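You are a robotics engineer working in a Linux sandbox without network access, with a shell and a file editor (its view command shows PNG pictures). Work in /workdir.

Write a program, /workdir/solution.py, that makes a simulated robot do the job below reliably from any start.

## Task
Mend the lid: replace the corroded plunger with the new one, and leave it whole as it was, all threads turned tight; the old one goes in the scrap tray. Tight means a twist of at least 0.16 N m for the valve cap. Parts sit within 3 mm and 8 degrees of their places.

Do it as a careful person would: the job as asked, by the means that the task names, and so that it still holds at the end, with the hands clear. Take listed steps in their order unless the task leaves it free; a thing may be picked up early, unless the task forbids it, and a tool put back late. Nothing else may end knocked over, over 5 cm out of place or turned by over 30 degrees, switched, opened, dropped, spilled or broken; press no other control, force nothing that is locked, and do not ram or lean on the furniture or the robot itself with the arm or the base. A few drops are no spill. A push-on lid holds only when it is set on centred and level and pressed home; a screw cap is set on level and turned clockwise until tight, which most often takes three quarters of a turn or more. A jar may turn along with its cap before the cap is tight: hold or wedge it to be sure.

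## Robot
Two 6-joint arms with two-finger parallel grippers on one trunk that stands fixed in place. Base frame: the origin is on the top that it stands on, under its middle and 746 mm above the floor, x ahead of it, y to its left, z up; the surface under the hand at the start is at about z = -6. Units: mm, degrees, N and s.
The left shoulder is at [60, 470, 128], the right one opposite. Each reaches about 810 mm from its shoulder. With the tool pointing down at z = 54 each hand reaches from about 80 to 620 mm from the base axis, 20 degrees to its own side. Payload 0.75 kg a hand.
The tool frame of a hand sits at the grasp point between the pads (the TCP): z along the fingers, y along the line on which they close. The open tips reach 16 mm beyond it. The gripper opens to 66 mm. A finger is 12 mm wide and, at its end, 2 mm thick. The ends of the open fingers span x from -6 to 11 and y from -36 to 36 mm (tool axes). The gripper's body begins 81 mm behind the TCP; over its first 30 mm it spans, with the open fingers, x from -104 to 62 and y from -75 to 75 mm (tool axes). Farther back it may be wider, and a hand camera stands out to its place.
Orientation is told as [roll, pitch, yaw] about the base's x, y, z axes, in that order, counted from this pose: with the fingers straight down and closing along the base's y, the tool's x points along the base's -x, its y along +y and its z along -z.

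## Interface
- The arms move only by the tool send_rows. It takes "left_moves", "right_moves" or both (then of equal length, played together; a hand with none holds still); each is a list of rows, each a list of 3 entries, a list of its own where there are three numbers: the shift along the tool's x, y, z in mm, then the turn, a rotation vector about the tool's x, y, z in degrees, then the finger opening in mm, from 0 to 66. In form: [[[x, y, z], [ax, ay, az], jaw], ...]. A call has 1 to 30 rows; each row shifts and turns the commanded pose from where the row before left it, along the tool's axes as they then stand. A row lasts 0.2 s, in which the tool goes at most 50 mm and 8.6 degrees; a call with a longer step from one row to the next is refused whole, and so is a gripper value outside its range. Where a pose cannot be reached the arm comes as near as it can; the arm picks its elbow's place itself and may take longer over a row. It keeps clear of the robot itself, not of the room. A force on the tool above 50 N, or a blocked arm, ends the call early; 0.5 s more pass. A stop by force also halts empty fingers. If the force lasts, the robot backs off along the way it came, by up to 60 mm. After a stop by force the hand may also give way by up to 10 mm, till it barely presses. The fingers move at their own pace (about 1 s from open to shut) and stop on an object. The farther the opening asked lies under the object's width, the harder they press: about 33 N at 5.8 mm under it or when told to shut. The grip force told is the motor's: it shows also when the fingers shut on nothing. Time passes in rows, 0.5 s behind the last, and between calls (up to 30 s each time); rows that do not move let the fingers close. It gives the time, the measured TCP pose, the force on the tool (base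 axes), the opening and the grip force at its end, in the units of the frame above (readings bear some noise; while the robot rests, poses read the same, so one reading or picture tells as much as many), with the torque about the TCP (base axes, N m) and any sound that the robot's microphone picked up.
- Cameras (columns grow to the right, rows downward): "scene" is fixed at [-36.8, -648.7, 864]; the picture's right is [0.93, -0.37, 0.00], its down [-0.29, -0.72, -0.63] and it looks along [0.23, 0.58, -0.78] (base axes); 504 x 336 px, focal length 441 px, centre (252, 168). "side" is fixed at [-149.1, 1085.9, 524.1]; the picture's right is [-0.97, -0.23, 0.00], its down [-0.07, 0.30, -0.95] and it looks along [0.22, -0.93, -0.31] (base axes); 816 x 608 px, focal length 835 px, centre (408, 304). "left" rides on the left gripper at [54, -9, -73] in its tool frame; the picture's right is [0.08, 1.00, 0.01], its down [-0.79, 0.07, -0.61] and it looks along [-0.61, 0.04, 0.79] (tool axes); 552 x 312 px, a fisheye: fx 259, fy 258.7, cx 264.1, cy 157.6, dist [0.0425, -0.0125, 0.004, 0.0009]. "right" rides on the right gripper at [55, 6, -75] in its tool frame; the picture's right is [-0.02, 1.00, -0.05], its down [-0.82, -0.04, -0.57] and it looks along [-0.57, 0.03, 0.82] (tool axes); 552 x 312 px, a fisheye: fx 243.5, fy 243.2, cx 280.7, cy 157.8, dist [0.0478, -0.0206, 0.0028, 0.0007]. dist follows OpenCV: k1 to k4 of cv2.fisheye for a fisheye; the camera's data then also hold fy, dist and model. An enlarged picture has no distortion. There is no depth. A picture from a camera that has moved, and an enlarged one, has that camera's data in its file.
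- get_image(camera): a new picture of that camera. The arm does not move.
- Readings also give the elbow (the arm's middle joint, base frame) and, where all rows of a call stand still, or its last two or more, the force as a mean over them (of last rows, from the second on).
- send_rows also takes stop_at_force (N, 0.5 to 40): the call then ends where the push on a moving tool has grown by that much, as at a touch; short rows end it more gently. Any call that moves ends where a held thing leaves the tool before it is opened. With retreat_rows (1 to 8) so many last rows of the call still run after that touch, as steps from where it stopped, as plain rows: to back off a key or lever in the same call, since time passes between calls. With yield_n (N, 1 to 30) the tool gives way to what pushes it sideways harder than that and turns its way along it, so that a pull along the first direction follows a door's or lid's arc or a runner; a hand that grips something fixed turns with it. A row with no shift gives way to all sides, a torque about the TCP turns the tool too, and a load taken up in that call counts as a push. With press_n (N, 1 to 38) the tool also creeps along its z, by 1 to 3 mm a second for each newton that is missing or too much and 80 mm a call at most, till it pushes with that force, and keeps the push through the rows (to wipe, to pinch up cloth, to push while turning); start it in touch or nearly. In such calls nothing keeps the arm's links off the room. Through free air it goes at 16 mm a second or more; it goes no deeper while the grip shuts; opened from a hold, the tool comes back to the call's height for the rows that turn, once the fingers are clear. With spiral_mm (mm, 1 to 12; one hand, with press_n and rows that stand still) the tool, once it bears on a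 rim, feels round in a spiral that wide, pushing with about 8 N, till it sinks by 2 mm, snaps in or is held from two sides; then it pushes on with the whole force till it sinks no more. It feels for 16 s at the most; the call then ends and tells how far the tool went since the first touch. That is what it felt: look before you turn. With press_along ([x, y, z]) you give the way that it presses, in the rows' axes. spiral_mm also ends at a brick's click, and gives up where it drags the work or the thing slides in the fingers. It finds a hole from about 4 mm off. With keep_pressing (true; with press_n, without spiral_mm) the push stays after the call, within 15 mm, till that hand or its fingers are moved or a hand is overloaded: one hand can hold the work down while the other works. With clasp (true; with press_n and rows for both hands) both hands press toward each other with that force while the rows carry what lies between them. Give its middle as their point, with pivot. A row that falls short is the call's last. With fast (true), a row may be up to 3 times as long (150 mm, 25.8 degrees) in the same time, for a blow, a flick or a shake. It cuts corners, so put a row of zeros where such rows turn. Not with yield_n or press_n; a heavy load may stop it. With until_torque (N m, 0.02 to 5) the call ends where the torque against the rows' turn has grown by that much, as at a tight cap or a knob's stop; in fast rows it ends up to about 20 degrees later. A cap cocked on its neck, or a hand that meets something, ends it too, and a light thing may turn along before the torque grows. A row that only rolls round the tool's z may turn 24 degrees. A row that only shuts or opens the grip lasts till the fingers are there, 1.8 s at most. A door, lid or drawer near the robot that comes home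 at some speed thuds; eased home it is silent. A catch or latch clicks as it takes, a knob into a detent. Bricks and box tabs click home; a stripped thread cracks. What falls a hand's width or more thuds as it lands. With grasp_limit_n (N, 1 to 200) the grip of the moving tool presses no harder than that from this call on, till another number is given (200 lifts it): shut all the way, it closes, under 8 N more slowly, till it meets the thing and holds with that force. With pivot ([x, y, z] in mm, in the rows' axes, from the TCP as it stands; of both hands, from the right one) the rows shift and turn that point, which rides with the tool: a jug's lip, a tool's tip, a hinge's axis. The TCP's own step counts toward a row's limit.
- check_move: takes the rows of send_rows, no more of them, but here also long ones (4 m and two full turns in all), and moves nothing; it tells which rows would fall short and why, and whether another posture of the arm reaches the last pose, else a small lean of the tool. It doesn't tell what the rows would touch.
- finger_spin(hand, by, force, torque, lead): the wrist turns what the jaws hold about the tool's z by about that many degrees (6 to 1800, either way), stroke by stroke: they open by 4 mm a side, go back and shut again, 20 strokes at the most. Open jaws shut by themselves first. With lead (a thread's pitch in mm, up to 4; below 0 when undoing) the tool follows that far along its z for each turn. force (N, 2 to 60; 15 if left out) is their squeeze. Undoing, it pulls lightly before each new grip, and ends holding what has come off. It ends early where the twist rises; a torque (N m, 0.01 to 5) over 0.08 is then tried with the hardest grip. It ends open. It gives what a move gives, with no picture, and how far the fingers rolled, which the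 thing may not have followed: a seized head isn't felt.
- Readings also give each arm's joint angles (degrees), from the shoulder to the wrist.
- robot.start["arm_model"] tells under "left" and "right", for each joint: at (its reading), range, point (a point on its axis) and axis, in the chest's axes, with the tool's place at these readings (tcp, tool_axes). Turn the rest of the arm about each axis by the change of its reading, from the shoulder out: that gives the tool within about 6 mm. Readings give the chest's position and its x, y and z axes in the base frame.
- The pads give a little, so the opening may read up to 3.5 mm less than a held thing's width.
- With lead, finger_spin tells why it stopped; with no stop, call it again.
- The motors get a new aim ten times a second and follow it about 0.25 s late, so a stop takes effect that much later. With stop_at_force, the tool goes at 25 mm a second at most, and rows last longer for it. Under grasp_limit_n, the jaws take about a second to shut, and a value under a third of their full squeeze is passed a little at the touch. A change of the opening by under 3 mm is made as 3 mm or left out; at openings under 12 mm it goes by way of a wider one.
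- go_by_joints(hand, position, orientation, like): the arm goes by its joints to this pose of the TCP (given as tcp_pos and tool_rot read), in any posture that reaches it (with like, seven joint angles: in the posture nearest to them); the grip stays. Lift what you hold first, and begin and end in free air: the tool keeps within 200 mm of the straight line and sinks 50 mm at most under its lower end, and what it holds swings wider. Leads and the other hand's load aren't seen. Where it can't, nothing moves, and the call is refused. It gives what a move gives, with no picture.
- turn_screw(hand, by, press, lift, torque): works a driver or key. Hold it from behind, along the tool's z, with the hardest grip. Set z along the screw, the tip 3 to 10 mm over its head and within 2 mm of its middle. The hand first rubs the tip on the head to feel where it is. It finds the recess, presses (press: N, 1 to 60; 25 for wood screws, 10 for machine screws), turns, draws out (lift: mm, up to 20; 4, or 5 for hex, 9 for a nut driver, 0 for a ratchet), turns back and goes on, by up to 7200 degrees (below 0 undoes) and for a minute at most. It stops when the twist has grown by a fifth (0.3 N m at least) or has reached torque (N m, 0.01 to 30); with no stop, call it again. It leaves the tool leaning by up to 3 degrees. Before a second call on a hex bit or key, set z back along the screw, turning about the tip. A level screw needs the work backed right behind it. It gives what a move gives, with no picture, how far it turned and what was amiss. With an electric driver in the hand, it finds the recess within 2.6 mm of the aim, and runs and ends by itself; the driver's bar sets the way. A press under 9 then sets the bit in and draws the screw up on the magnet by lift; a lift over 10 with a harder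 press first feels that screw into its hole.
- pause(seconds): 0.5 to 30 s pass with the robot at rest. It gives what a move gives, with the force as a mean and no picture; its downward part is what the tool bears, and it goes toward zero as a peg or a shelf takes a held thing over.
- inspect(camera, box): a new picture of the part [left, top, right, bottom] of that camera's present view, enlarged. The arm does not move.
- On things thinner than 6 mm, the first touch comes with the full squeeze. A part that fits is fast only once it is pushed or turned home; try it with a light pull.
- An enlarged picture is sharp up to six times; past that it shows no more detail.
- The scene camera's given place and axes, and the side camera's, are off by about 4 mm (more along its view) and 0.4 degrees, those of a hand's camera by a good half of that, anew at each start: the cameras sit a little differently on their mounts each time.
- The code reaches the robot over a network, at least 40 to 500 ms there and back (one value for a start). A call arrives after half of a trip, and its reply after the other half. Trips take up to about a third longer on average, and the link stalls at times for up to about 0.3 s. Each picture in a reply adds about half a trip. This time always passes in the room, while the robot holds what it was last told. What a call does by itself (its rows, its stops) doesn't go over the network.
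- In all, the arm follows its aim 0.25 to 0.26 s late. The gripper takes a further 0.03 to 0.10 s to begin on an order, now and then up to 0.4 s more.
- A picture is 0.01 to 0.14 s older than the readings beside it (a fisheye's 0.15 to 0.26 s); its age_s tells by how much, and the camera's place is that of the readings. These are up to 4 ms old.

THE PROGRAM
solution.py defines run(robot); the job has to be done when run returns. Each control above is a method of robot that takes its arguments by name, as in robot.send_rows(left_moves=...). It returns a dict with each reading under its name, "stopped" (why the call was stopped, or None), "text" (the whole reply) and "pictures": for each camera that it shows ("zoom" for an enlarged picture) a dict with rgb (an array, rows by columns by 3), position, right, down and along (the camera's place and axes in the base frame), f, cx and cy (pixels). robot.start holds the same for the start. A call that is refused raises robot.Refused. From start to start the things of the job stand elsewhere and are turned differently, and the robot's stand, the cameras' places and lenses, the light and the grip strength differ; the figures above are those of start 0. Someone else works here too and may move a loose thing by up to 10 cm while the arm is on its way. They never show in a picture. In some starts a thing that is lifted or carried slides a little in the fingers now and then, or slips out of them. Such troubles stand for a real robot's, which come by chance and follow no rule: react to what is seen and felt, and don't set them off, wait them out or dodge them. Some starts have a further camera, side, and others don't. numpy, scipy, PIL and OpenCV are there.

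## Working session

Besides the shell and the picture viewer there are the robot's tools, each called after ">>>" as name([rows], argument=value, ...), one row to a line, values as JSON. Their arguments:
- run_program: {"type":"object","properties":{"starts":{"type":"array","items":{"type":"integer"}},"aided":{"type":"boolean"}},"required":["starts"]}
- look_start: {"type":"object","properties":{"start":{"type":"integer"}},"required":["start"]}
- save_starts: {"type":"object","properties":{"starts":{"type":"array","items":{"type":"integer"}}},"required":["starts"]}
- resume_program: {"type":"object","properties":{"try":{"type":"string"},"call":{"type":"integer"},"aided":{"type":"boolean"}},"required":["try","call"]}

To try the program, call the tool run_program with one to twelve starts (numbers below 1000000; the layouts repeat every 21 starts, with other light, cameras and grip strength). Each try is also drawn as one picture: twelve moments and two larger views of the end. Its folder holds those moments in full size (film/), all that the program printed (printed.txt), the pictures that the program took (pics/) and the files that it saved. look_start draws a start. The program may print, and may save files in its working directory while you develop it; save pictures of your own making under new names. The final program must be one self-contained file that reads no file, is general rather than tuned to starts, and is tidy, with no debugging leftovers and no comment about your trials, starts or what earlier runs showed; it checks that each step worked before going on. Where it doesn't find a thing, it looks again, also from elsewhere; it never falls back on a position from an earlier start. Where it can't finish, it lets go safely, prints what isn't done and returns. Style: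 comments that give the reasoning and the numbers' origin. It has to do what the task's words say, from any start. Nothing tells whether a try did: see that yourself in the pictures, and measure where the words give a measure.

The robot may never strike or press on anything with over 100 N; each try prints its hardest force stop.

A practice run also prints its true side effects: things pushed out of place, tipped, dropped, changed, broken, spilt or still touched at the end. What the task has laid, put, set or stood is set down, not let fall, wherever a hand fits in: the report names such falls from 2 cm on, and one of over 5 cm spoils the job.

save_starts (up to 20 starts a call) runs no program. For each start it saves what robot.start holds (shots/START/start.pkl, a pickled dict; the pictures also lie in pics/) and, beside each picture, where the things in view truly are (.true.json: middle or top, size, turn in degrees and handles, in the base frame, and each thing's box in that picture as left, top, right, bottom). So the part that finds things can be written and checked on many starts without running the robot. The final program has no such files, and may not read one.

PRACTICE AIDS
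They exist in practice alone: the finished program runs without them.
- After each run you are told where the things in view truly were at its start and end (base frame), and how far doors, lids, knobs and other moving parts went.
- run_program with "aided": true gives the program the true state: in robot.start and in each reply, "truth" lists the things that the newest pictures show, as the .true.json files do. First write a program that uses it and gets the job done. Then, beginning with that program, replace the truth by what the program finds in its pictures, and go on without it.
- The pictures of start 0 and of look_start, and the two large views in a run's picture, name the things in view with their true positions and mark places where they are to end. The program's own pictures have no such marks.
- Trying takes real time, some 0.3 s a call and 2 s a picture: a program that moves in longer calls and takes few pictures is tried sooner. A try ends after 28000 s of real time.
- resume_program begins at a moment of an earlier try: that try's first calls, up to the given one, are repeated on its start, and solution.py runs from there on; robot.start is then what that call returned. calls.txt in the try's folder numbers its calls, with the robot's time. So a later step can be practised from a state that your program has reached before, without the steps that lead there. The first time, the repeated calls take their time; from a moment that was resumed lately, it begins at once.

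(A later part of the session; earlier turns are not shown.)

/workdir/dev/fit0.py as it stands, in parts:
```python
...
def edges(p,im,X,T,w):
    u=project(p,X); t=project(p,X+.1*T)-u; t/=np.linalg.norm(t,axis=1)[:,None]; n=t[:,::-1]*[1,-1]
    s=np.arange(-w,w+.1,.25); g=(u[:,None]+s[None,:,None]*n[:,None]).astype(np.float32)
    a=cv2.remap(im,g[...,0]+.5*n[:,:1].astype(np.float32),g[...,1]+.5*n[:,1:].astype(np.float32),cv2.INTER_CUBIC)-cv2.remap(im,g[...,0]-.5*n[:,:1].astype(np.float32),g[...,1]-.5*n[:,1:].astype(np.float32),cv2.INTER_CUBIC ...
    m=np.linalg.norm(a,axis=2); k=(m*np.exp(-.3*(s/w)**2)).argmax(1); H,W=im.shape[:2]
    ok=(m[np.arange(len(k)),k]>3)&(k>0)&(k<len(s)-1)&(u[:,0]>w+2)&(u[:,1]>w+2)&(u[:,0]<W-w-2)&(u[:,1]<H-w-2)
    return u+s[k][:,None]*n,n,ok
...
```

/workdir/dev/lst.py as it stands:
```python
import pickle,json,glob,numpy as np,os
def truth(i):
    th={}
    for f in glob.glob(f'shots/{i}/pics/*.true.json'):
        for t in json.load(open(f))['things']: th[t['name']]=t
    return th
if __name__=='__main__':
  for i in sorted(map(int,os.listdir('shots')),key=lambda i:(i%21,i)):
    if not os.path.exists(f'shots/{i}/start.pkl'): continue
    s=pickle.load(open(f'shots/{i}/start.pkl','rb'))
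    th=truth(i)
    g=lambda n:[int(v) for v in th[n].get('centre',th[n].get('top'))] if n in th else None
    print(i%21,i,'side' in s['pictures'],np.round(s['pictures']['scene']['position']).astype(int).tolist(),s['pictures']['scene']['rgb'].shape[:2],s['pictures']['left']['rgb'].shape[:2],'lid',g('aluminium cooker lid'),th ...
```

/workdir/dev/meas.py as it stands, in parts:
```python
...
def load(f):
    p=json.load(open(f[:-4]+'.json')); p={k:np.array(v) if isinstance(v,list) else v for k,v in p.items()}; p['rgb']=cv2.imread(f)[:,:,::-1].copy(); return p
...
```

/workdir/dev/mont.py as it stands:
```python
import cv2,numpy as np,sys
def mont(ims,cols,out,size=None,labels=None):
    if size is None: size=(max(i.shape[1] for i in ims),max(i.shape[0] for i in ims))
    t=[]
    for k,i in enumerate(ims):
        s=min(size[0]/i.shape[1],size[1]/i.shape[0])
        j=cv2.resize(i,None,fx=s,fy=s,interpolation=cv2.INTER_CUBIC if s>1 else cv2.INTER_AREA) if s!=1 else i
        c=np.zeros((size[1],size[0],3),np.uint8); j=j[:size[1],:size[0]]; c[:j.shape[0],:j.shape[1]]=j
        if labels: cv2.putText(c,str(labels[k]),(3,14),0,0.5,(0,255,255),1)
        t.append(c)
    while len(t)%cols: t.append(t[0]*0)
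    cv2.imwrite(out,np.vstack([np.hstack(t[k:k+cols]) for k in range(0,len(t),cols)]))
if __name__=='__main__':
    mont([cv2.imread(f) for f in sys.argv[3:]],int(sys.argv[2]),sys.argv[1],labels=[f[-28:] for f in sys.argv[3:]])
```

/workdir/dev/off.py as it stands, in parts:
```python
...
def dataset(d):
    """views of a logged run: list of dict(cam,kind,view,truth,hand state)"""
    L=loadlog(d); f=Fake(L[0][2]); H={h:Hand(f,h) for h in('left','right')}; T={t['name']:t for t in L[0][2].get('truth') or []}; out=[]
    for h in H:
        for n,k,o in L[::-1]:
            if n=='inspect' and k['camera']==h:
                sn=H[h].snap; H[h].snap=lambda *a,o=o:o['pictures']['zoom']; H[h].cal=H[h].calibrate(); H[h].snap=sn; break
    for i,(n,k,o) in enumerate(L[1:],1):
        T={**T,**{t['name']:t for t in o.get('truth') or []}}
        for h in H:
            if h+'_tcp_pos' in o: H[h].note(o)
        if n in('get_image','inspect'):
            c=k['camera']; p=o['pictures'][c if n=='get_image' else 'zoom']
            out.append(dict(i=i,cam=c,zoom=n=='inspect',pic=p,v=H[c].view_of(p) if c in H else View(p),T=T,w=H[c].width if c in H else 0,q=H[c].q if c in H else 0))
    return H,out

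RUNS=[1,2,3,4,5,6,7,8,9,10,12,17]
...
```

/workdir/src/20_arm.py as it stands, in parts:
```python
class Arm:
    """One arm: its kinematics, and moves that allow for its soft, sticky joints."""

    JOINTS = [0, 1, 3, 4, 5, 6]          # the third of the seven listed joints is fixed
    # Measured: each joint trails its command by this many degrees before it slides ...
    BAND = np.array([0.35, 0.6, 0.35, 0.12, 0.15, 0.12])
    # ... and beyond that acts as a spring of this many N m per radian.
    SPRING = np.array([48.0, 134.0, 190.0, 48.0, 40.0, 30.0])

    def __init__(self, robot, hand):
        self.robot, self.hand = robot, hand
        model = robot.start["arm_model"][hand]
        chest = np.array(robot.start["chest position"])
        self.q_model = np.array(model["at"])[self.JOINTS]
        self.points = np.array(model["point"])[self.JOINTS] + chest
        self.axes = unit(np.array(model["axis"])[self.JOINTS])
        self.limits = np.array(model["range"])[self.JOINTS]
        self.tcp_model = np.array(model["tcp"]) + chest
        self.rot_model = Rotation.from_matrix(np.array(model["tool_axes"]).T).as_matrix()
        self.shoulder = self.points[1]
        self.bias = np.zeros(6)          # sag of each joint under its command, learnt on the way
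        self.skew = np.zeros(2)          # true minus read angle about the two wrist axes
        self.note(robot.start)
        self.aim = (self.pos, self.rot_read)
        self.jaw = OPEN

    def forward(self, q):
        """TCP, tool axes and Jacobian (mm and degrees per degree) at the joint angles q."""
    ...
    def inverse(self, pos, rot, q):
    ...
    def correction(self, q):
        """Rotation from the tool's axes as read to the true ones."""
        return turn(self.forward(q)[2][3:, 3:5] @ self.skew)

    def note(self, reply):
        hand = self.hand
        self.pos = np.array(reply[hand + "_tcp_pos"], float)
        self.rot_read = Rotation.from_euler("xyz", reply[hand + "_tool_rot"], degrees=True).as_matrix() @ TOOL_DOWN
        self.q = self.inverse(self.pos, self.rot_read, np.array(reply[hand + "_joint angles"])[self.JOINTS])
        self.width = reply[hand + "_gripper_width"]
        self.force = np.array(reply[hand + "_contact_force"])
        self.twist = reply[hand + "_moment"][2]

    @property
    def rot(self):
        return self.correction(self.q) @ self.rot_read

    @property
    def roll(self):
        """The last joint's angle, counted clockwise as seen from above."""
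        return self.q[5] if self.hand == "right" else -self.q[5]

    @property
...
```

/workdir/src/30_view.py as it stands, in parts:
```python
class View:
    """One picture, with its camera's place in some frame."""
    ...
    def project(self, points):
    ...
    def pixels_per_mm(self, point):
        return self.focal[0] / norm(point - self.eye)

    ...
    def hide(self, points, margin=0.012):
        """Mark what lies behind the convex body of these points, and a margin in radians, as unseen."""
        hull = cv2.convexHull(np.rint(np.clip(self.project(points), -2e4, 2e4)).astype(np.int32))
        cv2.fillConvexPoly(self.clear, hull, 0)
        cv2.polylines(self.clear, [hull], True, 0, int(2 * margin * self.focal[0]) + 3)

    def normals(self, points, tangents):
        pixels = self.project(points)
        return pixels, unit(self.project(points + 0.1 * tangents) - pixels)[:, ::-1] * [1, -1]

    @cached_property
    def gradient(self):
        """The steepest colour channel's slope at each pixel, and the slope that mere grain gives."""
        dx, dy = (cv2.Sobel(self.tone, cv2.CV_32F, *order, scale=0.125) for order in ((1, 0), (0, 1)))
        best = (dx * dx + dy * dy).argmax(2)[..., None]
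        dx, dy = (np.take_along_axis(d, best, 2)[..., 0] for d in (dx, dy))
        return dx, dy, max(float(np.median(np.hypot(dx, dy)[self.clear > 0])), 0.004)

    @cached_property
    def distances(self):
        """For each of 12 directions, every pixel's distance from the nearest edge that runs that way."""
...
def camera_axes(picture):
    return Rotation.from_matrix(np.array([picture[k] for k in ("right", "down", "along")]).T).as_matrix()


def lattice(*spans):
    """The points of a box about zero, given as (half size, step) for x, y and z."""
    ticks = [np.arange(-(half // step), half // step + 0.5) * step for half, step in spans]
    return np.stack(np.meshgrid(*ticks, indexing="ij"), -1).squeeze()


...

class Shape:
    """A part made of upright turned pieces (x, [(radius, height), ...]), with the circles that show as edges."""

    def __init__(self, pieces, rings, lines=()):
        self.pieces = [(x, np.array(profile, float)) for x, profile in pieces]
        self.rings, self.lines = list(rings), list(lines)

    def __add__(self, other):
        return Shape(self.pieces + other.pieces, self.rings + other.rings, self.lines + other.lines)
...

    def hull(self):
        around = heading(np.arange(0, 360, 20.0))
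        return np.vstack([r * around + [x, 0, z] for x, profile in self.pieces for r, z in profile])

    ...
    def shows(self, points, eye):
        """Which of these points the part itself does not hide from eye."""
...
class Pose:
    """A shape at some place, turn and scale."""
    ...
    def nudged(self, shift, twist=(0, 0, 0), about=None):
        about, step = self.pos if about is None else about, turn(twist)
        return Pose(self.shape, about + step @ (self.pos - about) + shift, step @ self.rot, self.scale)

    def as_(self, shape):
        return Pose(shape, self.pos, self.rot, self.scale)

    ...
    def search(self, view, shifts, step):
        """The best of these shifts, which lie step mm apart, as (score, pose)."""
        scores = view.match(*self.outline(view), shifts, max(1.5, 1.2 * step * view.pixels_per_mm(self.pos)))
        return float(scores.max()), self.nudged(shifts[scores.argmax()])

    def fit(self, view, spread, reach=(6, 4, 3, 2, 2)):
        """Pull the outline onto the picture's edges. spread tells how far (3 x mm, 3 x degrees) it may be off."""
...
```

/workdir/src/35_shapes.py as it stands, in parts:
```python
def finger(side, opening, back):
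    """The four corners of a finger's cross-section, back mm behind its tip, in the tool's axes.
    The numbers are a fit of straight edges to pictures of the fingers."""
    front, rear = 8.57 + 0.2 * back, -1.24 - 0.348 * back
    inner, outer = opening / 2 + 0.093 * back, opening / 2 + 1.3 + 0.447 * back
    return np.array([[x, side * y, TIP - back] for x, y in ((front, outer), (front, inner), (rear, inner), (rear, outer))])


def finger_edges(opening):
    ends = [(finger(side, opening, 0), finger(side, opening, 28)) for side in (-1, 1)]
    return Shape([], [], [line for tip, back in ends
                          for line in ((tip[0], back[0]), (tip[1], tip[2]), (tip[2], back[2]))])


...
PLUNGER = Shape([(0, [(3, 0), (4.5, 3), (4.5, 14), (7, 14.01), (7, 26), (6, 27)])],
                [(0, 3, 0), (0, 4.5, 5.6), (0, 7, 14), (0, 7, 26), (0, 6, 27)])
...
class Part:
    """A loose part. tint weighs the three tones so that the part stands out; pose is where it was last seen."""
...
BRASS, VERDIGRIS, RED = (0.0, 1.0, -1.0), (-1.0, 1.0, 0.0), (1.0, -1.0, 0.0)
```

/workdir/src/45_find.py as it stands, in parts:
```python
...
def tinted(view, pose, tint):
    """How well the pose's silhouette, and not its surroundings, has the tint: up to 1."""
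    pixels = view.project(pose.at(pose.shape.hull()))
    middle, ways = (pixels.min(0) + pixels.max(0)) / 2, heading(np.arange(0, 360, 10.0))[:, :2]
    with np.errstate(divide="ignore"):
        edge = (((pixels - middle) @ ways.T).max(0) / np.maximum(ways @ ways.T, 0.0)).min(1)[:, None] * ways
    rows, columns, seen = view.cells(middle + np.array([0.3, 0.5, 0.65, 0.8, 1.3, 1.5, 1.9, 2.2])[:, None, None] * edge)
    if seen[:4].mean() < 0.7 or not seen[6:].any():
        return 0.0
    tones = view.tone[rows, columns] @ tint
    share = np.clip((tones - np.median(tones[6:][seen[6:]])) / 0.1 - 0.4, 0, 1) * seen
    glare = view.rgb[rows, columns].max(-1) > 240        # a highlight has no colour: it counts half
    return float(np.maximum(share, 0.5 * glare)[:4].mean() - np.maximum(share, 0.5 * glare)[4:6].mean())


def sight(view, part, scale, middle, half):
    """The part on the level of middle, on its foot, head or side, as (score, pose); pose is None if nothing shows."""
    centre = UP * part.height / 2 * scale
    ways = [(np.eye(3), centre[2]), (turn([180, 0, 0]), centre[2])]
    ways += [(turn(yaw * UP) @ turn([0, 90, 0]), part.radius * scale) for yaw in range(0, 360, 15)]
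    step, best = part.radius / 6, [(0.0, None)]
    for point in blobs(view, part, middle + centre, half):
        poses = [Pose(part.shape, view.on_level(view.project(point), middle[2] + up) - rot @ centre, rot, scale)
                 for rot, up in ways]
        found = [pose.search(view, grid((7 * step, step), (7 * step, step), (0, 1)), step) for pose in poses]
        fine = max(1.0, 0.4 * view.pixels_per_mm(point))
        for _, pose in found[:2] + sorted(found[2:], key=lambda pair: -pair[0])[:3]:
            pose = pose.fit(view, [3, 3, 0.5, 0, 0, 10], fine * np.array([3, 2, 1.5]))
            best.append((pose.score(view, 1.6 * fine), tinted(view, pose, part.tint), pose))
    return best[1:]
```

View /workdir/dev/a.png

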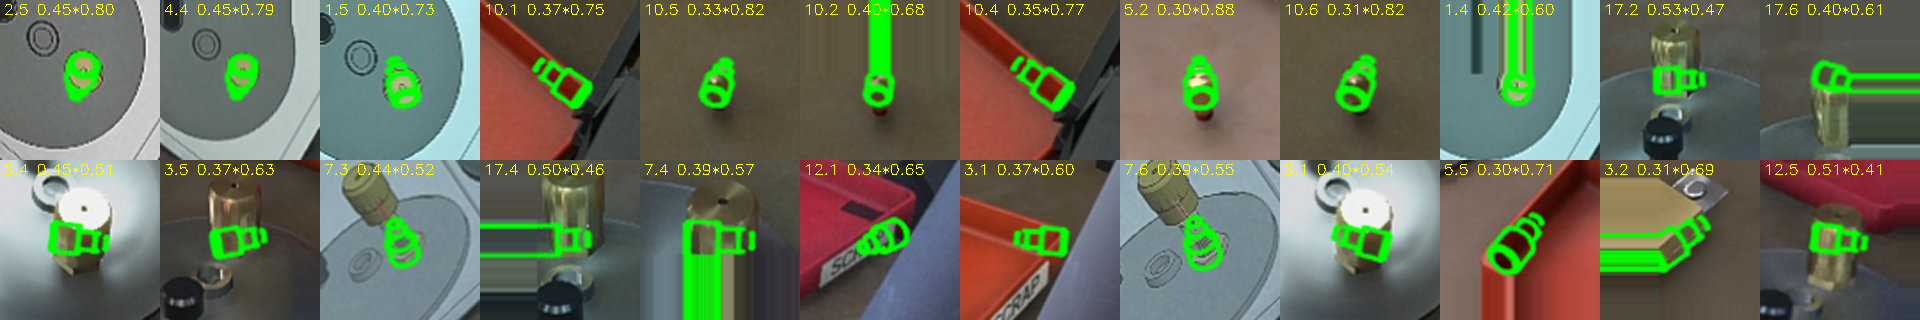

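```bash
cd /workdir && cat > src/10_geom.py <<'E'
"""Mend the cooker lid: cap off, corroded plunger into the scrap tray, new plunger in, cap on and tight.

The fixed cameras only tell roughly where things are. Each grip and each fit is aimed with the hand's own
camera, by fitting the outline of the part to the edges in its picture. Units: mm, degrees, N and N m.
"""
from functools import cached_property

import cv2
import numpy as np
from scipy.spatial.transform import Rotation

UP = np.array([0.0, 0.0, 1.0])
FLAT = np.array([1.0, 1.0, 0.0])
TOOL_DOWN = np.diag([-1.0, 1.0, -1.0])   # the tool's axes at roll = pitch = yaw = 0
OPEN = 66.0                              # widest opening of the fingers
TIP = 16.0                               # the fingertips reach this far beyond the TCP
MIDDLE = np.array([165.0, 0.0, -6.0])    # the table between the arms: its middle at the height that is given,
HALF = (235.0, 440.0)                    # and its half size as far as the hands reach


class Trouble(Exception):
    """A step did not work."""


def turn(vector):
    """Rotation matrix of a rotation vector in degrees."""
    return cv2.Rodrigues(np.radians(np.asarray(vector, float)))[0]


def turn_of(matrix):
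    """Rotation vector in degrees of a rotation matrix."""
    return Rotation.from_matrix(matrix).as_rotvec(degrees=True)


def norm(v):
    return np.linalg.norm(v, axis=-1)


def unit(v):
    return v / (norm(v)[..., None] + 1e-12)


def wrap(angle):
    return (angle + 180.0) % 360.0 - 180.0


def bearing(v):
    return float(np.degrees(np.arctan2(v[1], v[0])))


def heading(angle):
    a = np.radians(angle)
    return np.stack([np.cos(a), np.sin(a), 0.0 * a], -1)


def tool_axes(yaw, lean):
    """The fingers always close along a level line. lean swings them forward about it, the camera's side down."""
    return turn(yaw * UP) @ turn([0.0, -lean, 0.0]) @ TOOL_DOWN


def lean_for(axis):
    """The lean at which this direction, given in the tool's axes, points up."""
    return bearing([-axis[2], -axis[0]])


def lattice(*spans):
    """The points of a box about zero, given as (half size, step) for x, y and z."""
    ticks = [np.arange(-round(half / step), round(half / step) + 1) * float(step) for half, step in spans]
    return np.stack(np.meshgrid(*ticks, indexing="ij"), -1).squeeze()


def grid(*spans):
    return lattice(*spans).reshape(-1, 3)


E
python - <<'E'
s=open('/workdir/src/30_view.py').read()
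a=s.index('def lattice'); b=s.index('class Shape')
s=s[:a]+s[b:]
s=s.replace('''    def as_(self, shape):''','''    def carried(self, pos, rot):
        """This pose, given in some frame, in the frame in which that one has the place pos and the axes rot."""
        return Pose(self.shape, pos + rot @ self.pos, rot @ self.rot, self.scale)

    def hull(self):
        return self.at(self.shape.hull)

    def as_(self, shape):''').replace('''    def hull(self):
        around''','''    @cached_property
    def hull(self):
        around''')
open('/workdir/src/30_view.py','w').write(s)

s=open('/workdir/src/20_arm.py').read()
s=s.replace("self.skew = np.zeros(2)          # true minus read angle about the two wrist axes","self.skew = np.zeros(3)          # true minus read angle about the three wrist axes")
s=s.replace("[3:, 3:5] @ self.skew","[3:, 3:] @ self.skew")
s=s.replace('''        self.robot, self.hand = robot, hand
''','''        self.robot, self.hand = robot, hand
        self.sign = 1.0 if hand == "right" else -1.0   # the left arm counts its first and last joint the other way
''')
s=s.replace('''        self.jaw = OPEN
''','''        self.yaw, self.lean = self.attitude()          # as last asked for
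        self.jaw = OPEN
''')
a=s.index('    @property\n    def roll'); 
s=s[:a]+'''    def attitude(self):
        """Yaw and lean as they truly are."""
        return bearing(self.rot[:, 1]) - 90.0, lean_for(self.rot[2])

    def azimuth(self, pos):
        return bearing(pos - self.shoulder)

    def roll(self, pos, yaw):
        """How far the wrist is turned from its middle, clockwise as seen from above."""
        return wrap(self.azimuth(pos) - yaw)

    def posture(self, pos, yaw, lean, q):
        """Joint angles near q that truly give this pose, or None if it is out of reach."""
        for _ in range(2):
            q = self.inverse(pos, self.correction(q).T @ tool_axes(yaw, lean), q)
        fine = norm(self.forward(q)[0] - pos) < 0.5 and (self.limits[:, 0] < q).all() and (q < self.limits[:, 1]).all()
        return q if fine else None

    def reaches(self, pos, yaw=None, lean=0.0):
        """Whether the pose is in easy reach: elbow and wrist not stretched straight, and the roll off its stops."""
        yaw = self.azimuth(pos) if yaw is None else yaw
        wrist = pos - 200.0 * tool_axes(yaw, lean)[:, 2]
        if not 180 < norm(wrist - self.shoulder) < 600 or abs(self.roll(pos, yaw)) > 155:   # the arm is 606 long
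            return False
        q = self.posture(pos, yaw, lean, np.array([self.sign * self.azimuth(wrist), 20, 90, 0, 70,
                                                   self.sign * self.roll(pos, yaw)]))
        return q is not None and abs(q[3]) < 100 and 25 < q[4] < 120 and abs(q[5]) < 165

    def play(self, rows, **options):
        """Send rows and keep track of the commanded pose. Returns why the arm stopped, if it did."""
        for first in range(0, len(rows), 30):
            part = rows[first:first + 30]
            moves = [[list(map(float, s)), list(map(float, t)), float(self.jaw)] for s, t in part]
            reply = self.robot.send_rows(**{self.hand + "_moves": moves}, **options)
            self.note(reply)
            if reply["stopped"] or "now the measured one" in reply["text"] or "out of reach" in reply["text"]:
                self.aim = (self.pos, self.rot_read)   # the robot goes on from where it is
                return reply["stopped"] or "it fell short"
            for shift, twist in part:
                self.aim = (self.aim[0] + self.aim[1] @ shift, self.aim[1] @ turn(twist))
        return None

    def command(self, joints):
        """Lead the commanded pose through these joint angles, and rest till a picture would be sharp."""
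        rows, (pos, rot) = [], self.aim
        for q in joints:
            to, axes, _ = self.forward(q)
            twist = turn_of(rot.T @ axes)
            count = int(max(norm(to - pos) / 49.0, norm(twist) / 8.5)) + 1   # a row's limits
            rows += [((rot @ turn(twist * i / count)).T @ (to - pos) / count, twist / count) for i in range(count)]
            pos, rot = to, axes
        stopped = self.play(rows + [self.STILL])
        if stopped:
            raise Trouble(f"the {self.hand} arm stopped: {stopped}")

    def glide(self, pos, yaw=None, lean=None, step=30.0, gain=1.0, detour=None):
        """Go straight to pos, step mm a row. Each joint's command leads by its friction band, so that the tool
        keeps to the line. gain tells how much to learn of the sag; it is 0 where the tool may touch something."""
        pos, begin, (yaw_now, lean_now) = np.array(pos, float), self.q, self.attitude()
        yaw, lean = self.yaw if yaw is None else yaw, self.lean if lean is None else lean
        roll_now, roll = self.roll(self.pos, yaw_now), self.roll(pos, yaw)
        count = int(max(norm(pos - self.pos) / step, abs(roll - roll_now) / 7.0, abs(lean - lean_now) / 4.0)) + 1
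        path, q, way = [], self.q, np.zeros(6)
        for t in np.arange(1, count + 1) / count:
            point = self.pos + t * (pos - self.pos)
            point = detour(point) if detour else point
            then = self.posture(point, self.azimuth(point) - roll_now - t * (roll - roll_now),
                                lean_now + t * (lean - lean_now), q)
            if then is None:
                raise Trouble(f"the {self.hand} arm does not reach {point.round()}")
            way = np.where(abs(then - q) * count > 0.04, np.sign(then - q), 0.0)
            path.append(then + self.bias + 0.9 * way * self.BAND)
            q = then
        self.yaw, self.lean = yaw, lean
        self.command(path)
        if gain:
            lag = path[-1] - self.q
            slid = self.bias + gain * (lag - way * self.BAND - self.bias)
            stuck = np.clip(self.bias + gain * 0.1 * way, lag - self.BAND, lag + self.BAND)
            self.bias = np.clip(np.where((abs(self.q - begin) > 0.06) & (way != 0), slid, stuck), -3.0, 3.0)

    def settle(self, pos, yaw=None, lean=None, within=0.6, step=10.0):
        """Glide to pos, and again until the readings say that the tool is there."""
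        for attempt in range(8):
            self.glide(pos, yaw, lean, step, gain=0.6 if attempt else 1.0)
            if norm(self.pos - pos) < within:
                break

    def lower(self, pos, step=2.0):
        """Sink to pos in short steps. Returns True as soon as something holds the tool up: it then trails
        by over 2 mm, three times what it does in free air, and so soft an arm bears down with about 2 N."""
        begin, count = self.pos, int((self.pos[2] - pos[2]) / step) + 1
        for z in np.linspace(begin[2], pos[2], count + 1)[1:]:
            self.glide(pos * FLAT + z * UP, step=1.5, gain=0.0)
            if self.pos[2] - z > 2.0:
                self.push(0.0)
                return True
        return False

    def spin(self, angle, step=23.0, **options):
        """Roll the wrist clockwise, step degrees a row. Returns why it stopped, if it did."""
        count = int(abs(angle) / step) + 1
        stopped = self.play([(np.zeros(3), UP * angle / count)] * count, **options)
        self.yaw = self.attitude()[0]
        return stopped

    def fingers(self, opening):
        self.jaw = opening
        self.play([self.STILL] * 3)

    def push(self, force):
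        """Bear straight down with this force: wind each joint's spring by the torque that it needs."""
        torque = np.degrees(self.forward(self.q)[2][2]) / 1000.0 * -force
        now = self.inverse(*self.aim, self.q)
        then = self.q + self.bias + np.degrees(torque / self.SPRING)
        self.command([now + t * (then - now) for t in (0.25, 0.5, 0.75, 1.0)])


'''
s=s.replace('''40.0, 30.0])
''','''40.0, 30.0])
    STILL = (np.zeros(3), np.zeros(3))
''')
open('/workdir/src/20_arm.py','w').write(s)
E
cat > src/40_hand.py <<'E'
def enlarge(robot, camera, view, point, radius):
    """An enlarged picture of what lies within radius of a point, as far as the camera's field goes."""
    point = np.asarray(point, float)
    half = int(min(view.focal[0] * np.arctan(radius / norm(point - view.eye)), view.size[1] / 2))
    middle = np.clip(view.project(point), half, view.size - half).astype(int)
    return robot.inspect(camera=camera, box=np.r_[middle - half, middle + half].tolist())["pictures"]["zoom"]


class FixedCamera:
    def __init__(self, robot, name):
        self.robot, self.name, self.whole = robot, name, View(robot.start["pictures"][name])

    def look(self, point=None, radius=None):
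        if point is None:
            return View(self.robot.get_image(camera=self.name)["pictures"][self.name])
        return View(enlarge(self.robot, self.name, self.whole, point, radius))


def round_trunk(point):
    """The nearest point at which the gripper, 110 wide at its bracket, can turn freely beside the trunk's pole."""
    pole = np.array([-30.0, 0.0, point[2]])   # it leans back: this is where it is at the gripper's height
    return pole + unit(point - pole) * max(norm(point - pole), 155.0)


class Hand(Arm):
    """An arm with its camera, and with what it holds."""

    def __init__(self, robot, hand):
        super().__init__(robot, hand)
        self.lens = robot.start["pictures"][hand]
        self.eye_told = self.rot_read.T @ (self.lens["position"] - self.pos)
        self.eye_axes = self.rot_read.T @ camera_axes(self.lens)
        self.eye = self.eye_told         # in the tool's axes; find_eye() puts it right
        self.level = MIDDLE[2]           # the table's height as this arm reads it
        self.trued = False               # whether skew, eye and level have been measured
        self.held = None                 # the held part's pose in the tool's axes

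    def snap(self, point, radius):
        """A picture, enlarged round a point that is given in the tool's axes."""
        return enlarge(self.robot, self.hand, View(self.lens, self.eye, self.eye_axes), point, radius)

    def find_eye(self):
        """The camera sits some millimetres off its given place: measure it against the open fingers."""
        view = View(self.snap([3, 0, 10], 48), self.eye_told, self.eye_axes)
        fingers = Pose(finger_edges(self.width), np.zeros(3), np.eye(3), 1.0)
        fingers = fingers.search(view, grid((9, 1), (8, 1), (10, 2)), 1.0)[1].fit(view, [3, 3, 3, 0, 0, 0])
        dbg('eye', fingers.pos, fingers.score(view), pic=(view, fingers))
        if fingers.score(view) > 0.5:
            self.eye = self.eye_told - fingers.pos

    def view_from(self, picture, pos, rot):
        """The picture as taken with the tool at pos and rot, with the fingers blanked out."""
        view = View(picture, pos + rot @ self.eye, rot @ self.eye_axes)
        for side in (-1, 1):
            view.hide(pos + np.vstack([finger(side, self.width, back) for back in (0, 70)]) @ rot.T)
        return view

    def view_of(self, picture):
        read = camera_axes(picture) @ self.eye_axes.T   # a picture tells the tool's pose finer than the readings do
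        pos, rot = picture["position"] - read @ self.eye_told, self.correction(self.q) @ read
        view = self.view_from(picture, pos, rot)
        if self.held:
            view.hide(self.held.carried(pos, rot).hull())
        return view

    def look(self, point=None, radius=None):
        if point is None:
            return self.view_of(self.robot.get_image(camera=self.hand)["pictures"][self.hand])
        return self.view_of(self.snap((point - self.pos) @ self.rot, radius))

    def over(self, pos):
        """The point above pos from which a held part (34 below the TCP) passes over the lid (62 high)."""
        return pos * FLAT + max(pos[2], self.level + 108.0) * UP

    def serves(self, pos, yaw=None, lean=0.0):
        return self.reaches(self.over(pos), yaw) and (
            not lean or self.reaches(pos, yaw, lean) and self.reaches(self.over(pos), yaw, lean))

    def travel(self, pos, yaw, lean=0.0):
        """Go up, across with the tool upright and clear of the trunk, and down to pos."""
        pos = np.array(pos, float)
        if norm((pos - self.pos) * FLAT) > 25 or abs(wrap(yaw - self.yaw)) > 20 or abs(lean - self.lean) > 15:
            leave, arrive = self.over(self.pos), self.over(pos)
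            legs = [(leave, self.yaw, self.lean, None), (leave, self.yaw, 0.0, None),
                    (round_trunk(leave), self.yaw, 0.0, None), (round_trunk(arrive), yaw, 0.0, round_trunk),
                    (arrive, yaw, 0.0, None), (arrive, yaw, lean, None)]
            last = self.pos
            for point, to_yaw, to_lean, detour in legs:
                if norm(point - last) > 3 or to_yaw != self.yaw or to_lean != self.lean:
                    self.glide(point, to_yaw, to_lean, detour=detour)
                    last = point
        self.glide(pos, yaw, lean, step=15.0)

    def park(self):
        """Beside the arm's own foot, out of the other arm's way and high over the pot."""
        pos = np.array([240.0, -420.0 * self.sign, 250.0])
        if norm(self.pos - pos) > 20:
            self.glide(self.over(self.pos))
            self.travel([min(self.pos[0], 200.0), self.pos[1], self.pos[2]], self.yaw)   # back from the leaflet
            self.travel(pos, 0.0)

    def grip(self, pose):
        """Shut the fingers on the part that stands at pose."""
        self.fingers(0.0)
        self.held = pose.carried(-self.pos @ self.rot, self.rot.T)
        across = np.ptp(self.held.hull()[:, 1])
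        dbg('grip', self.width, across, self.held.pos, self.held.rot[:, 2])
        if not 0.4 * across < self.width < across + 3:
            raise Trouble("the fingers missed the part")
        if abs(self.held.rot[1, 2]) < 0.7:   # the flat pads centre a round part and turn it into their plane
            axis, middle = self.held.rot[:, 2], self.held.hull().mean(0)
            self.held = self.held.nudged([0, -middle[1], 0], np.degrees(np.cross(axis, unit(axis * [1, 0, 1]))), middle)

    def check_load(self):
        """See how the part now sits in the fingers: it may have slid or swung between the pads."""
        if self.width < 4:
            raise Trouble("the part slipped out of the fingers")
        middle = self.held.hull().mean(0)
        view = self.view_from(self.snap(middle, 32), np.zeros(3), np.eye(3))
        found = []
        for swing in range(-30, 31, 6):
            score, pose = self.held.nudged(0, [0, swing, 0], middle).search(view, grid((6, 0.6), (1.2, 0.6), (8, 0.8)), 0.5)
            found.append((score - 0.003 * abs(swing) - 0.01 * norm(pose.hull().mean(0) - middle), pose))
        pose = max(found, key=lambda pair: pair[0])[1].fit(view, [1, 1, 1, 1, 2, 0])
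        dbg('load', self.held.pos, '->', pose.pos, np.degrees(pose.rot[:2, 2]), round(pose.score(view, 3), 2), np.round([f[0] for f in found], 2), pic=(view, pose))
        if pose.score(view, 3) > 0.3:
            self.held = pose

    def release(self):
        self.fingers(min(self.width + 18.0, OPEN))
        self.held = None


E
python - <<'E'
s=open('/workdir/src/45_find.py').read()
s=s.replace("pose.at(pose.shape.hull())","pose.hull()")
s=s.replace('''            best.append((pose.score(view, 1.6 * fine), tinted(view, pose, part.tint), pose))
    return best[1:]
''','''            best.append((pose.score(view, 1.6 * fine) * tinted(view, pose, part.tint), pose))
        sightings.append(max(best, key=lambda pair: pair[0]))
    return sightings
''').replace("step, best = part.radius / 6, [(0.0, None)]","step, sightings = part.radius / 6, []").replace("fine = max(1.0, 0.4 * view.pixels_per_mm(point))","fine, best = max(1.0, 0.4 * view.pixels_per_mm(point)), []")
s=s.replace('''"""The part on the level of middle, on its foot, head or side, as (score, pose); pose is None if nothing shows."""''','''"""What may be the part, on its foot, head or side on the level of middle, as a list of (score, pose)."""''')
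s+='''def tray_in(view, level):
    """The middle of the red tray, as far as the picture shows it, or None."""
    points = MIDDLE * FLAT + (level + 12) * UP + lattice((HALF[0], 3), (HALF[1], 3), (0, 1))   # at half its height
    tones, seen = view.tones(points)
    red = tones @ RED
    # The tray's red is over twice its green; a brown table's is at most one and a half times.
    mask = cv2.morphologyEx((seen & (red > 0.62)).astype(np.uint8), cv2.MORPH_CLOSE, np.ones((5, 5)))
    for contour in sorted(cv2.findContours(mask, cv2.RETR_EXTERNAL, cv2.CHAIN_APPROX_NONE)[0], key=len, reverse=True):
        inside = cv2.fillConvexPoly(np.zeros_like(mask), cv2.convexHull(contour), 1) > 0
        if 3000 < 9 * inside.sum() < 20000:   # it covers about 11000 square mm
            return points[inside].mean(0) - 12 * UP
    return None


def distance_to(mask):
    return cv2.distanceTransform((~mask).astype(np.uint8), cv2.DIST_L2, 5)


class Table:
    """A map of where the table is bare, and of the room that this leaves for a hand."""

    CELL = 3.0

    def __init__(self):
        self.points = MIDDLE * FLAT + lattice((HALF[0] + 60, self.CELL), (HALF[1] + 60, self.CELL), (0, 1))
        self.bare = np.zeros(self.points.shape[:2], bool)
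        self.to_thing = self.to_bare = self.to_tall = np.zeros(self.bare.shape)

    def see(self, view, level, without=None):
        """Take in a picture: bare table has the table's colour and no edges. A close picture of a part
        overrules what was known, and that part (without) does not count as being in the way."""
        points = self.points + level * UP
        rows, columns, seen = view.cells(view.project(points))
        seen &= unit(view.eye - points)[..., 2] > 0.35
        inner = seen & (abs(points - MIDDLE)[..., :2] < (150, 340)).all(-1)
        sample = seen & self.bare if (seen & self.bare).sum() > 200 else inner
        if not sample.any():
            return
        off = cv2.medianBlur(view.tone, 3)[rows, columns]
        off -= np.median(off[sample], 0)
        edge = cv2.dilate(np.hypot(*view.gradient[:2]), np.ones((2, 2)))[rows, columns]
        light = off.mean(-1)
        bare = (np.ptp(off, axis=-1) < 0.2) & (-0.7 < light) & (light < 0.45) & (edge < 0.03 + 2 * np.median(edge[sample]))
        if without is None:
            self.bare |= bare & seen
        else:
            view.hide(without.hull(), 0.04)
            bare |= ~view.tones(points)[1]
            self.bare = np.where(seen & (norm(points - without.pos) < 90), bare, self.bare | bare & seen)
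        self.bare = cv2.medianBlur(self.bare.astype(np.uint8), 3) > 0
        self.to_thing, self.to_bare = distance_to(~self.bare) * self.CELL, distance_to(self.bare) * self.CELL
        # What is broad and lies round the work is taken to be tall: the leaflet, the pot, the arms' feet.
        outer = (self.points[..., 0] > 320) | (abs(self.points[..., 1]) > 410)
        self.to_tall = distance_to(outer & (self.to_bare > 35)) * self.CELL - 35

    def at(self, points):
        """The map's indices for these points."""
        cells = np.rint((points - self.points[0, 0])[..., :2] / self.CELL).astype(int)
        return tuple(np.clip(cells, 0, np.array(self.bare.shape) - 1).T)


'''
open('/workdir/src/45_find.py','w').write(s)
s=open('/workdir/dev/off.py').read()
s=s.replace("H[h].cal=H[h].calibrate()","H[h].find_eye()")+"def dbg(*a,**k): pass\n"
open('/workdir/dev/off.py','w').write(s)
E
cat > /tmp/v.py <<'E'
exec(open('dev/off.py').read())
P=Part('new',PLUNGER,BRASS); I=[]
def pic(t,v):
    r,c,s=v.cells(v.project(t.points-6*UP)); im=v.rgb[r,c][...,::-1]*s[...,None]; im=cv2.resize(im.astype(np.uint8),None,fx=2,fy=2)
    for m,col in((t.bare,(0,255,0)),(t.to_tall<0,(0,0,255))):
        cv2.drawContours(im,cv2.findContours(cv2.resize(m.astype(np.uint8),None,fx=2,fy=2),cv2.RETR_LIST,1)[0],-1,col,1)
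    return im
for k in RUNS:
    H,D=dataset(f'runs/019_start{k}'); t=Table(); t.see(D[0]['v'],-6); I.append(pic(t,D[0]['v']))
    c=np.array(D[0]['T']['scrap tray']['centre']); o=[]
    for d in D:
        if not d['zoom']: p=tray_in(d['v'],-6); o.append(None if p is None else (p-c)[:2].round().tolist())
    print(k,o)
mont(I,3,'dev/a.png',size=(640,380),labels=RUNS)
from lst import truth
for i in sorted(map(int,os.listdir('shots'))):
    if not os.path.exists(f'shots/{i}/start.pkl'): continue
    S=pickle.load(open(f'shots/{i}/start.pkl','rb')); c=np.array(truth(i)['scrap']['top']); o=[]
    for cam in('scene','side'):
        v=View(S['pictures'][cam]); p=tray_in(v,-6); o.append(None if p is None else int(norm((p-c)[:2]))); o.append(round(float(np.median(v.tones(c+grid((30,3),(30,3),(0,1)))[0]@RED)),2)); o.append(round(float(np.median(v.tones(MIDDLE+grid((130,10),(300,10),(0,1)))[0]@RED)),2))
    print(i,*o,end=' | ')
E
python /tmp/v.py
```

```text
1 [[19.0, 10.0], [5.0, 32.0], [10.0, -7.0]]
2 [[-5.0, -3.0], [-22.0, -33.0], [36.0, -23.0]]
3 [[1.0, -7.0], [9.0, 4.0], None]
4 [[19.0, 15.0], [37.0, -19.0], [-15.0, 33.0]]
5 [[0.0, 5.0], [-30.0, -16.0], [-1.0, 24.0]]
6 [[3.0, -6.0], [-2.0, -33.0], [-3.0, 26.0]]
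7 [[7.0, -12.0], [-21.0, -80.0], [-2.0, -11.0]]
8 [[14.0, 29.0], [-20.0, -2.0], None]Traceback (most recent call last):
  File "/tmp/v.py", line 10, in <module>
    c=np.array(D[0]['T']['scrap tray']['centre']); o=[]
               ~~~~~~~~~^^^^^^^^^^^^^^
KeyError: 'scrap tray'
```

View /workdir/dev/a.png

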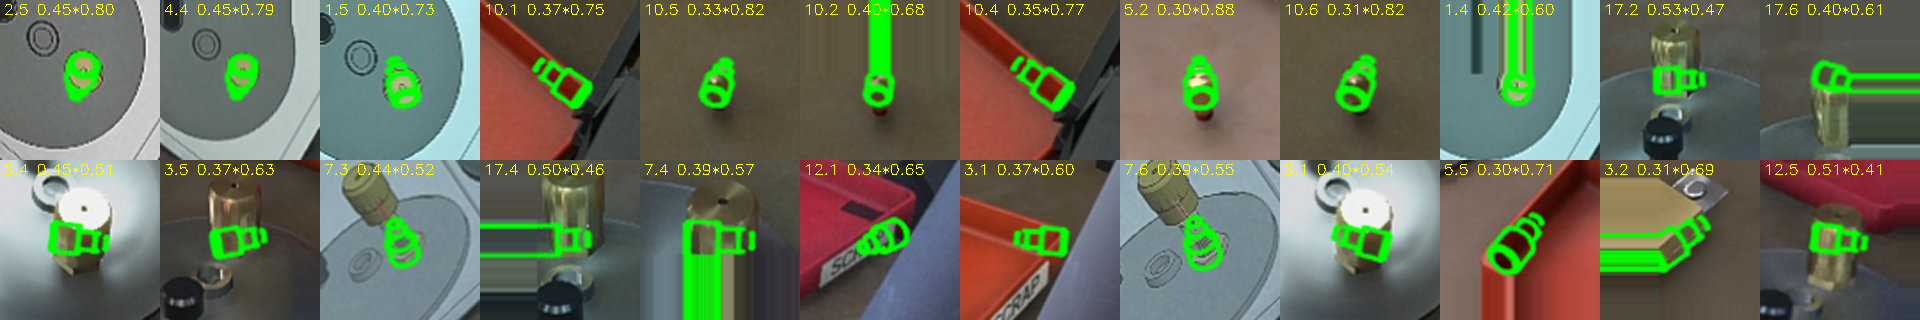

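```bash
cd /workdir && sed -i "s/D\[0\]\['T'\]\['scrap tray'\]\['centre'\]/D[-1]['T']['scrap']['top']/" /tmp/v.py && python /tmp/v.py | tail -n 5
```

```text
9 [[5.0, -10.0], [2.0, -11.0], [51.0, 7.0]]
10 [[1.0, 9.0], [-31.0, 5.0], [-4.0, 33.0]]
12 [[-1.0, 7.0], [-76.0, 58.0], [24.0, 33.0]]
17 [[33.0, 14.0], [-11.0, -5.0], [26.0, 14.0]]
0 12 0.64 0.04 30 -0.08 0.01 | 1 22 0.48 -0.06 57 -0.03 0.16 | 2 5 0.94 0.14 14 0.95 0.12 | 3 7 0.89 0.1 29 0.56 0.07 | 4 24 0.52 0.05 5 0.61 0.12 | 5 5 0.76 0.15 23 0.94 0.06 | 6 6 1.03 0.06 8 0.6 0.03 | 7 14 0.81 0.0 40 -0.05 0.11 | 8 35 0.53 0.06 7 0.97 0.12 | 9 10 1.03 0.13 21 0.89 0.1 | 10 8 0.71 0.08 31 -0.09 0.07 | 11 27 0.3 0.13 46 -0.01 0.09 | 12 6 1.09 0.07 26 0.83 0.05 | 13 3 1.02 0.14 9 0.87 0.12 | 14 9 0.93 0.13 30 0.97 0.17 | 15 8 1.11 0.14 43 -0.01 0.11 | 16 4 0.64 0.09 3 0.83 0.07 | 17 35 -0.18 -0.01 48 -0.06 0.09 | 18 9 0.92 0.15 9 0.65 0.11 | 21 5 0.97 0.12 10 0.57 0.01 | 22 6 0.54 0.08 3 0.97 0.09 | 23 8 0.79 0.07 6 0.74 0.05 | 24 6 0.93 0.09 37 -0.05 0.1 | 29 25 0.54 0.09 5 0.85 0.17 | 30 2 0.52 0.12 17 0.78 0.13 | 33 28 0.52 -0.04 14 0.77 0.03 | 42 4 0.93 0.1 3 0.65 0.05 | 43 1 0.48 0.03 46 -0.1 0.01 | 50 17 0.72 0.13 38 -0.06 0.13 | 51 8 0.93 0.03 12 0.96 0.01 | 54 16 0.7 0.12 46 0.42 0.0 | 1008 4 0.76 0.14 3 0.79 0.14 | 1009 1 0.51 0.08 8 0.94 0.15 | 1010 12 0.63 0.06 4 0.56 -0.0 | 1011 6 1.1 0.18 13 0.56 -0.05 | 1012 13 0.56 0.11 18 0.77 0.12 | 1013 11 0.7 -0.01 15 0.56 -0.01 | 1014 5 0.78 0.09 18 0.84 0.14 | 1015 9 0.74 0.08 41 0.81 0.01 | 
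```

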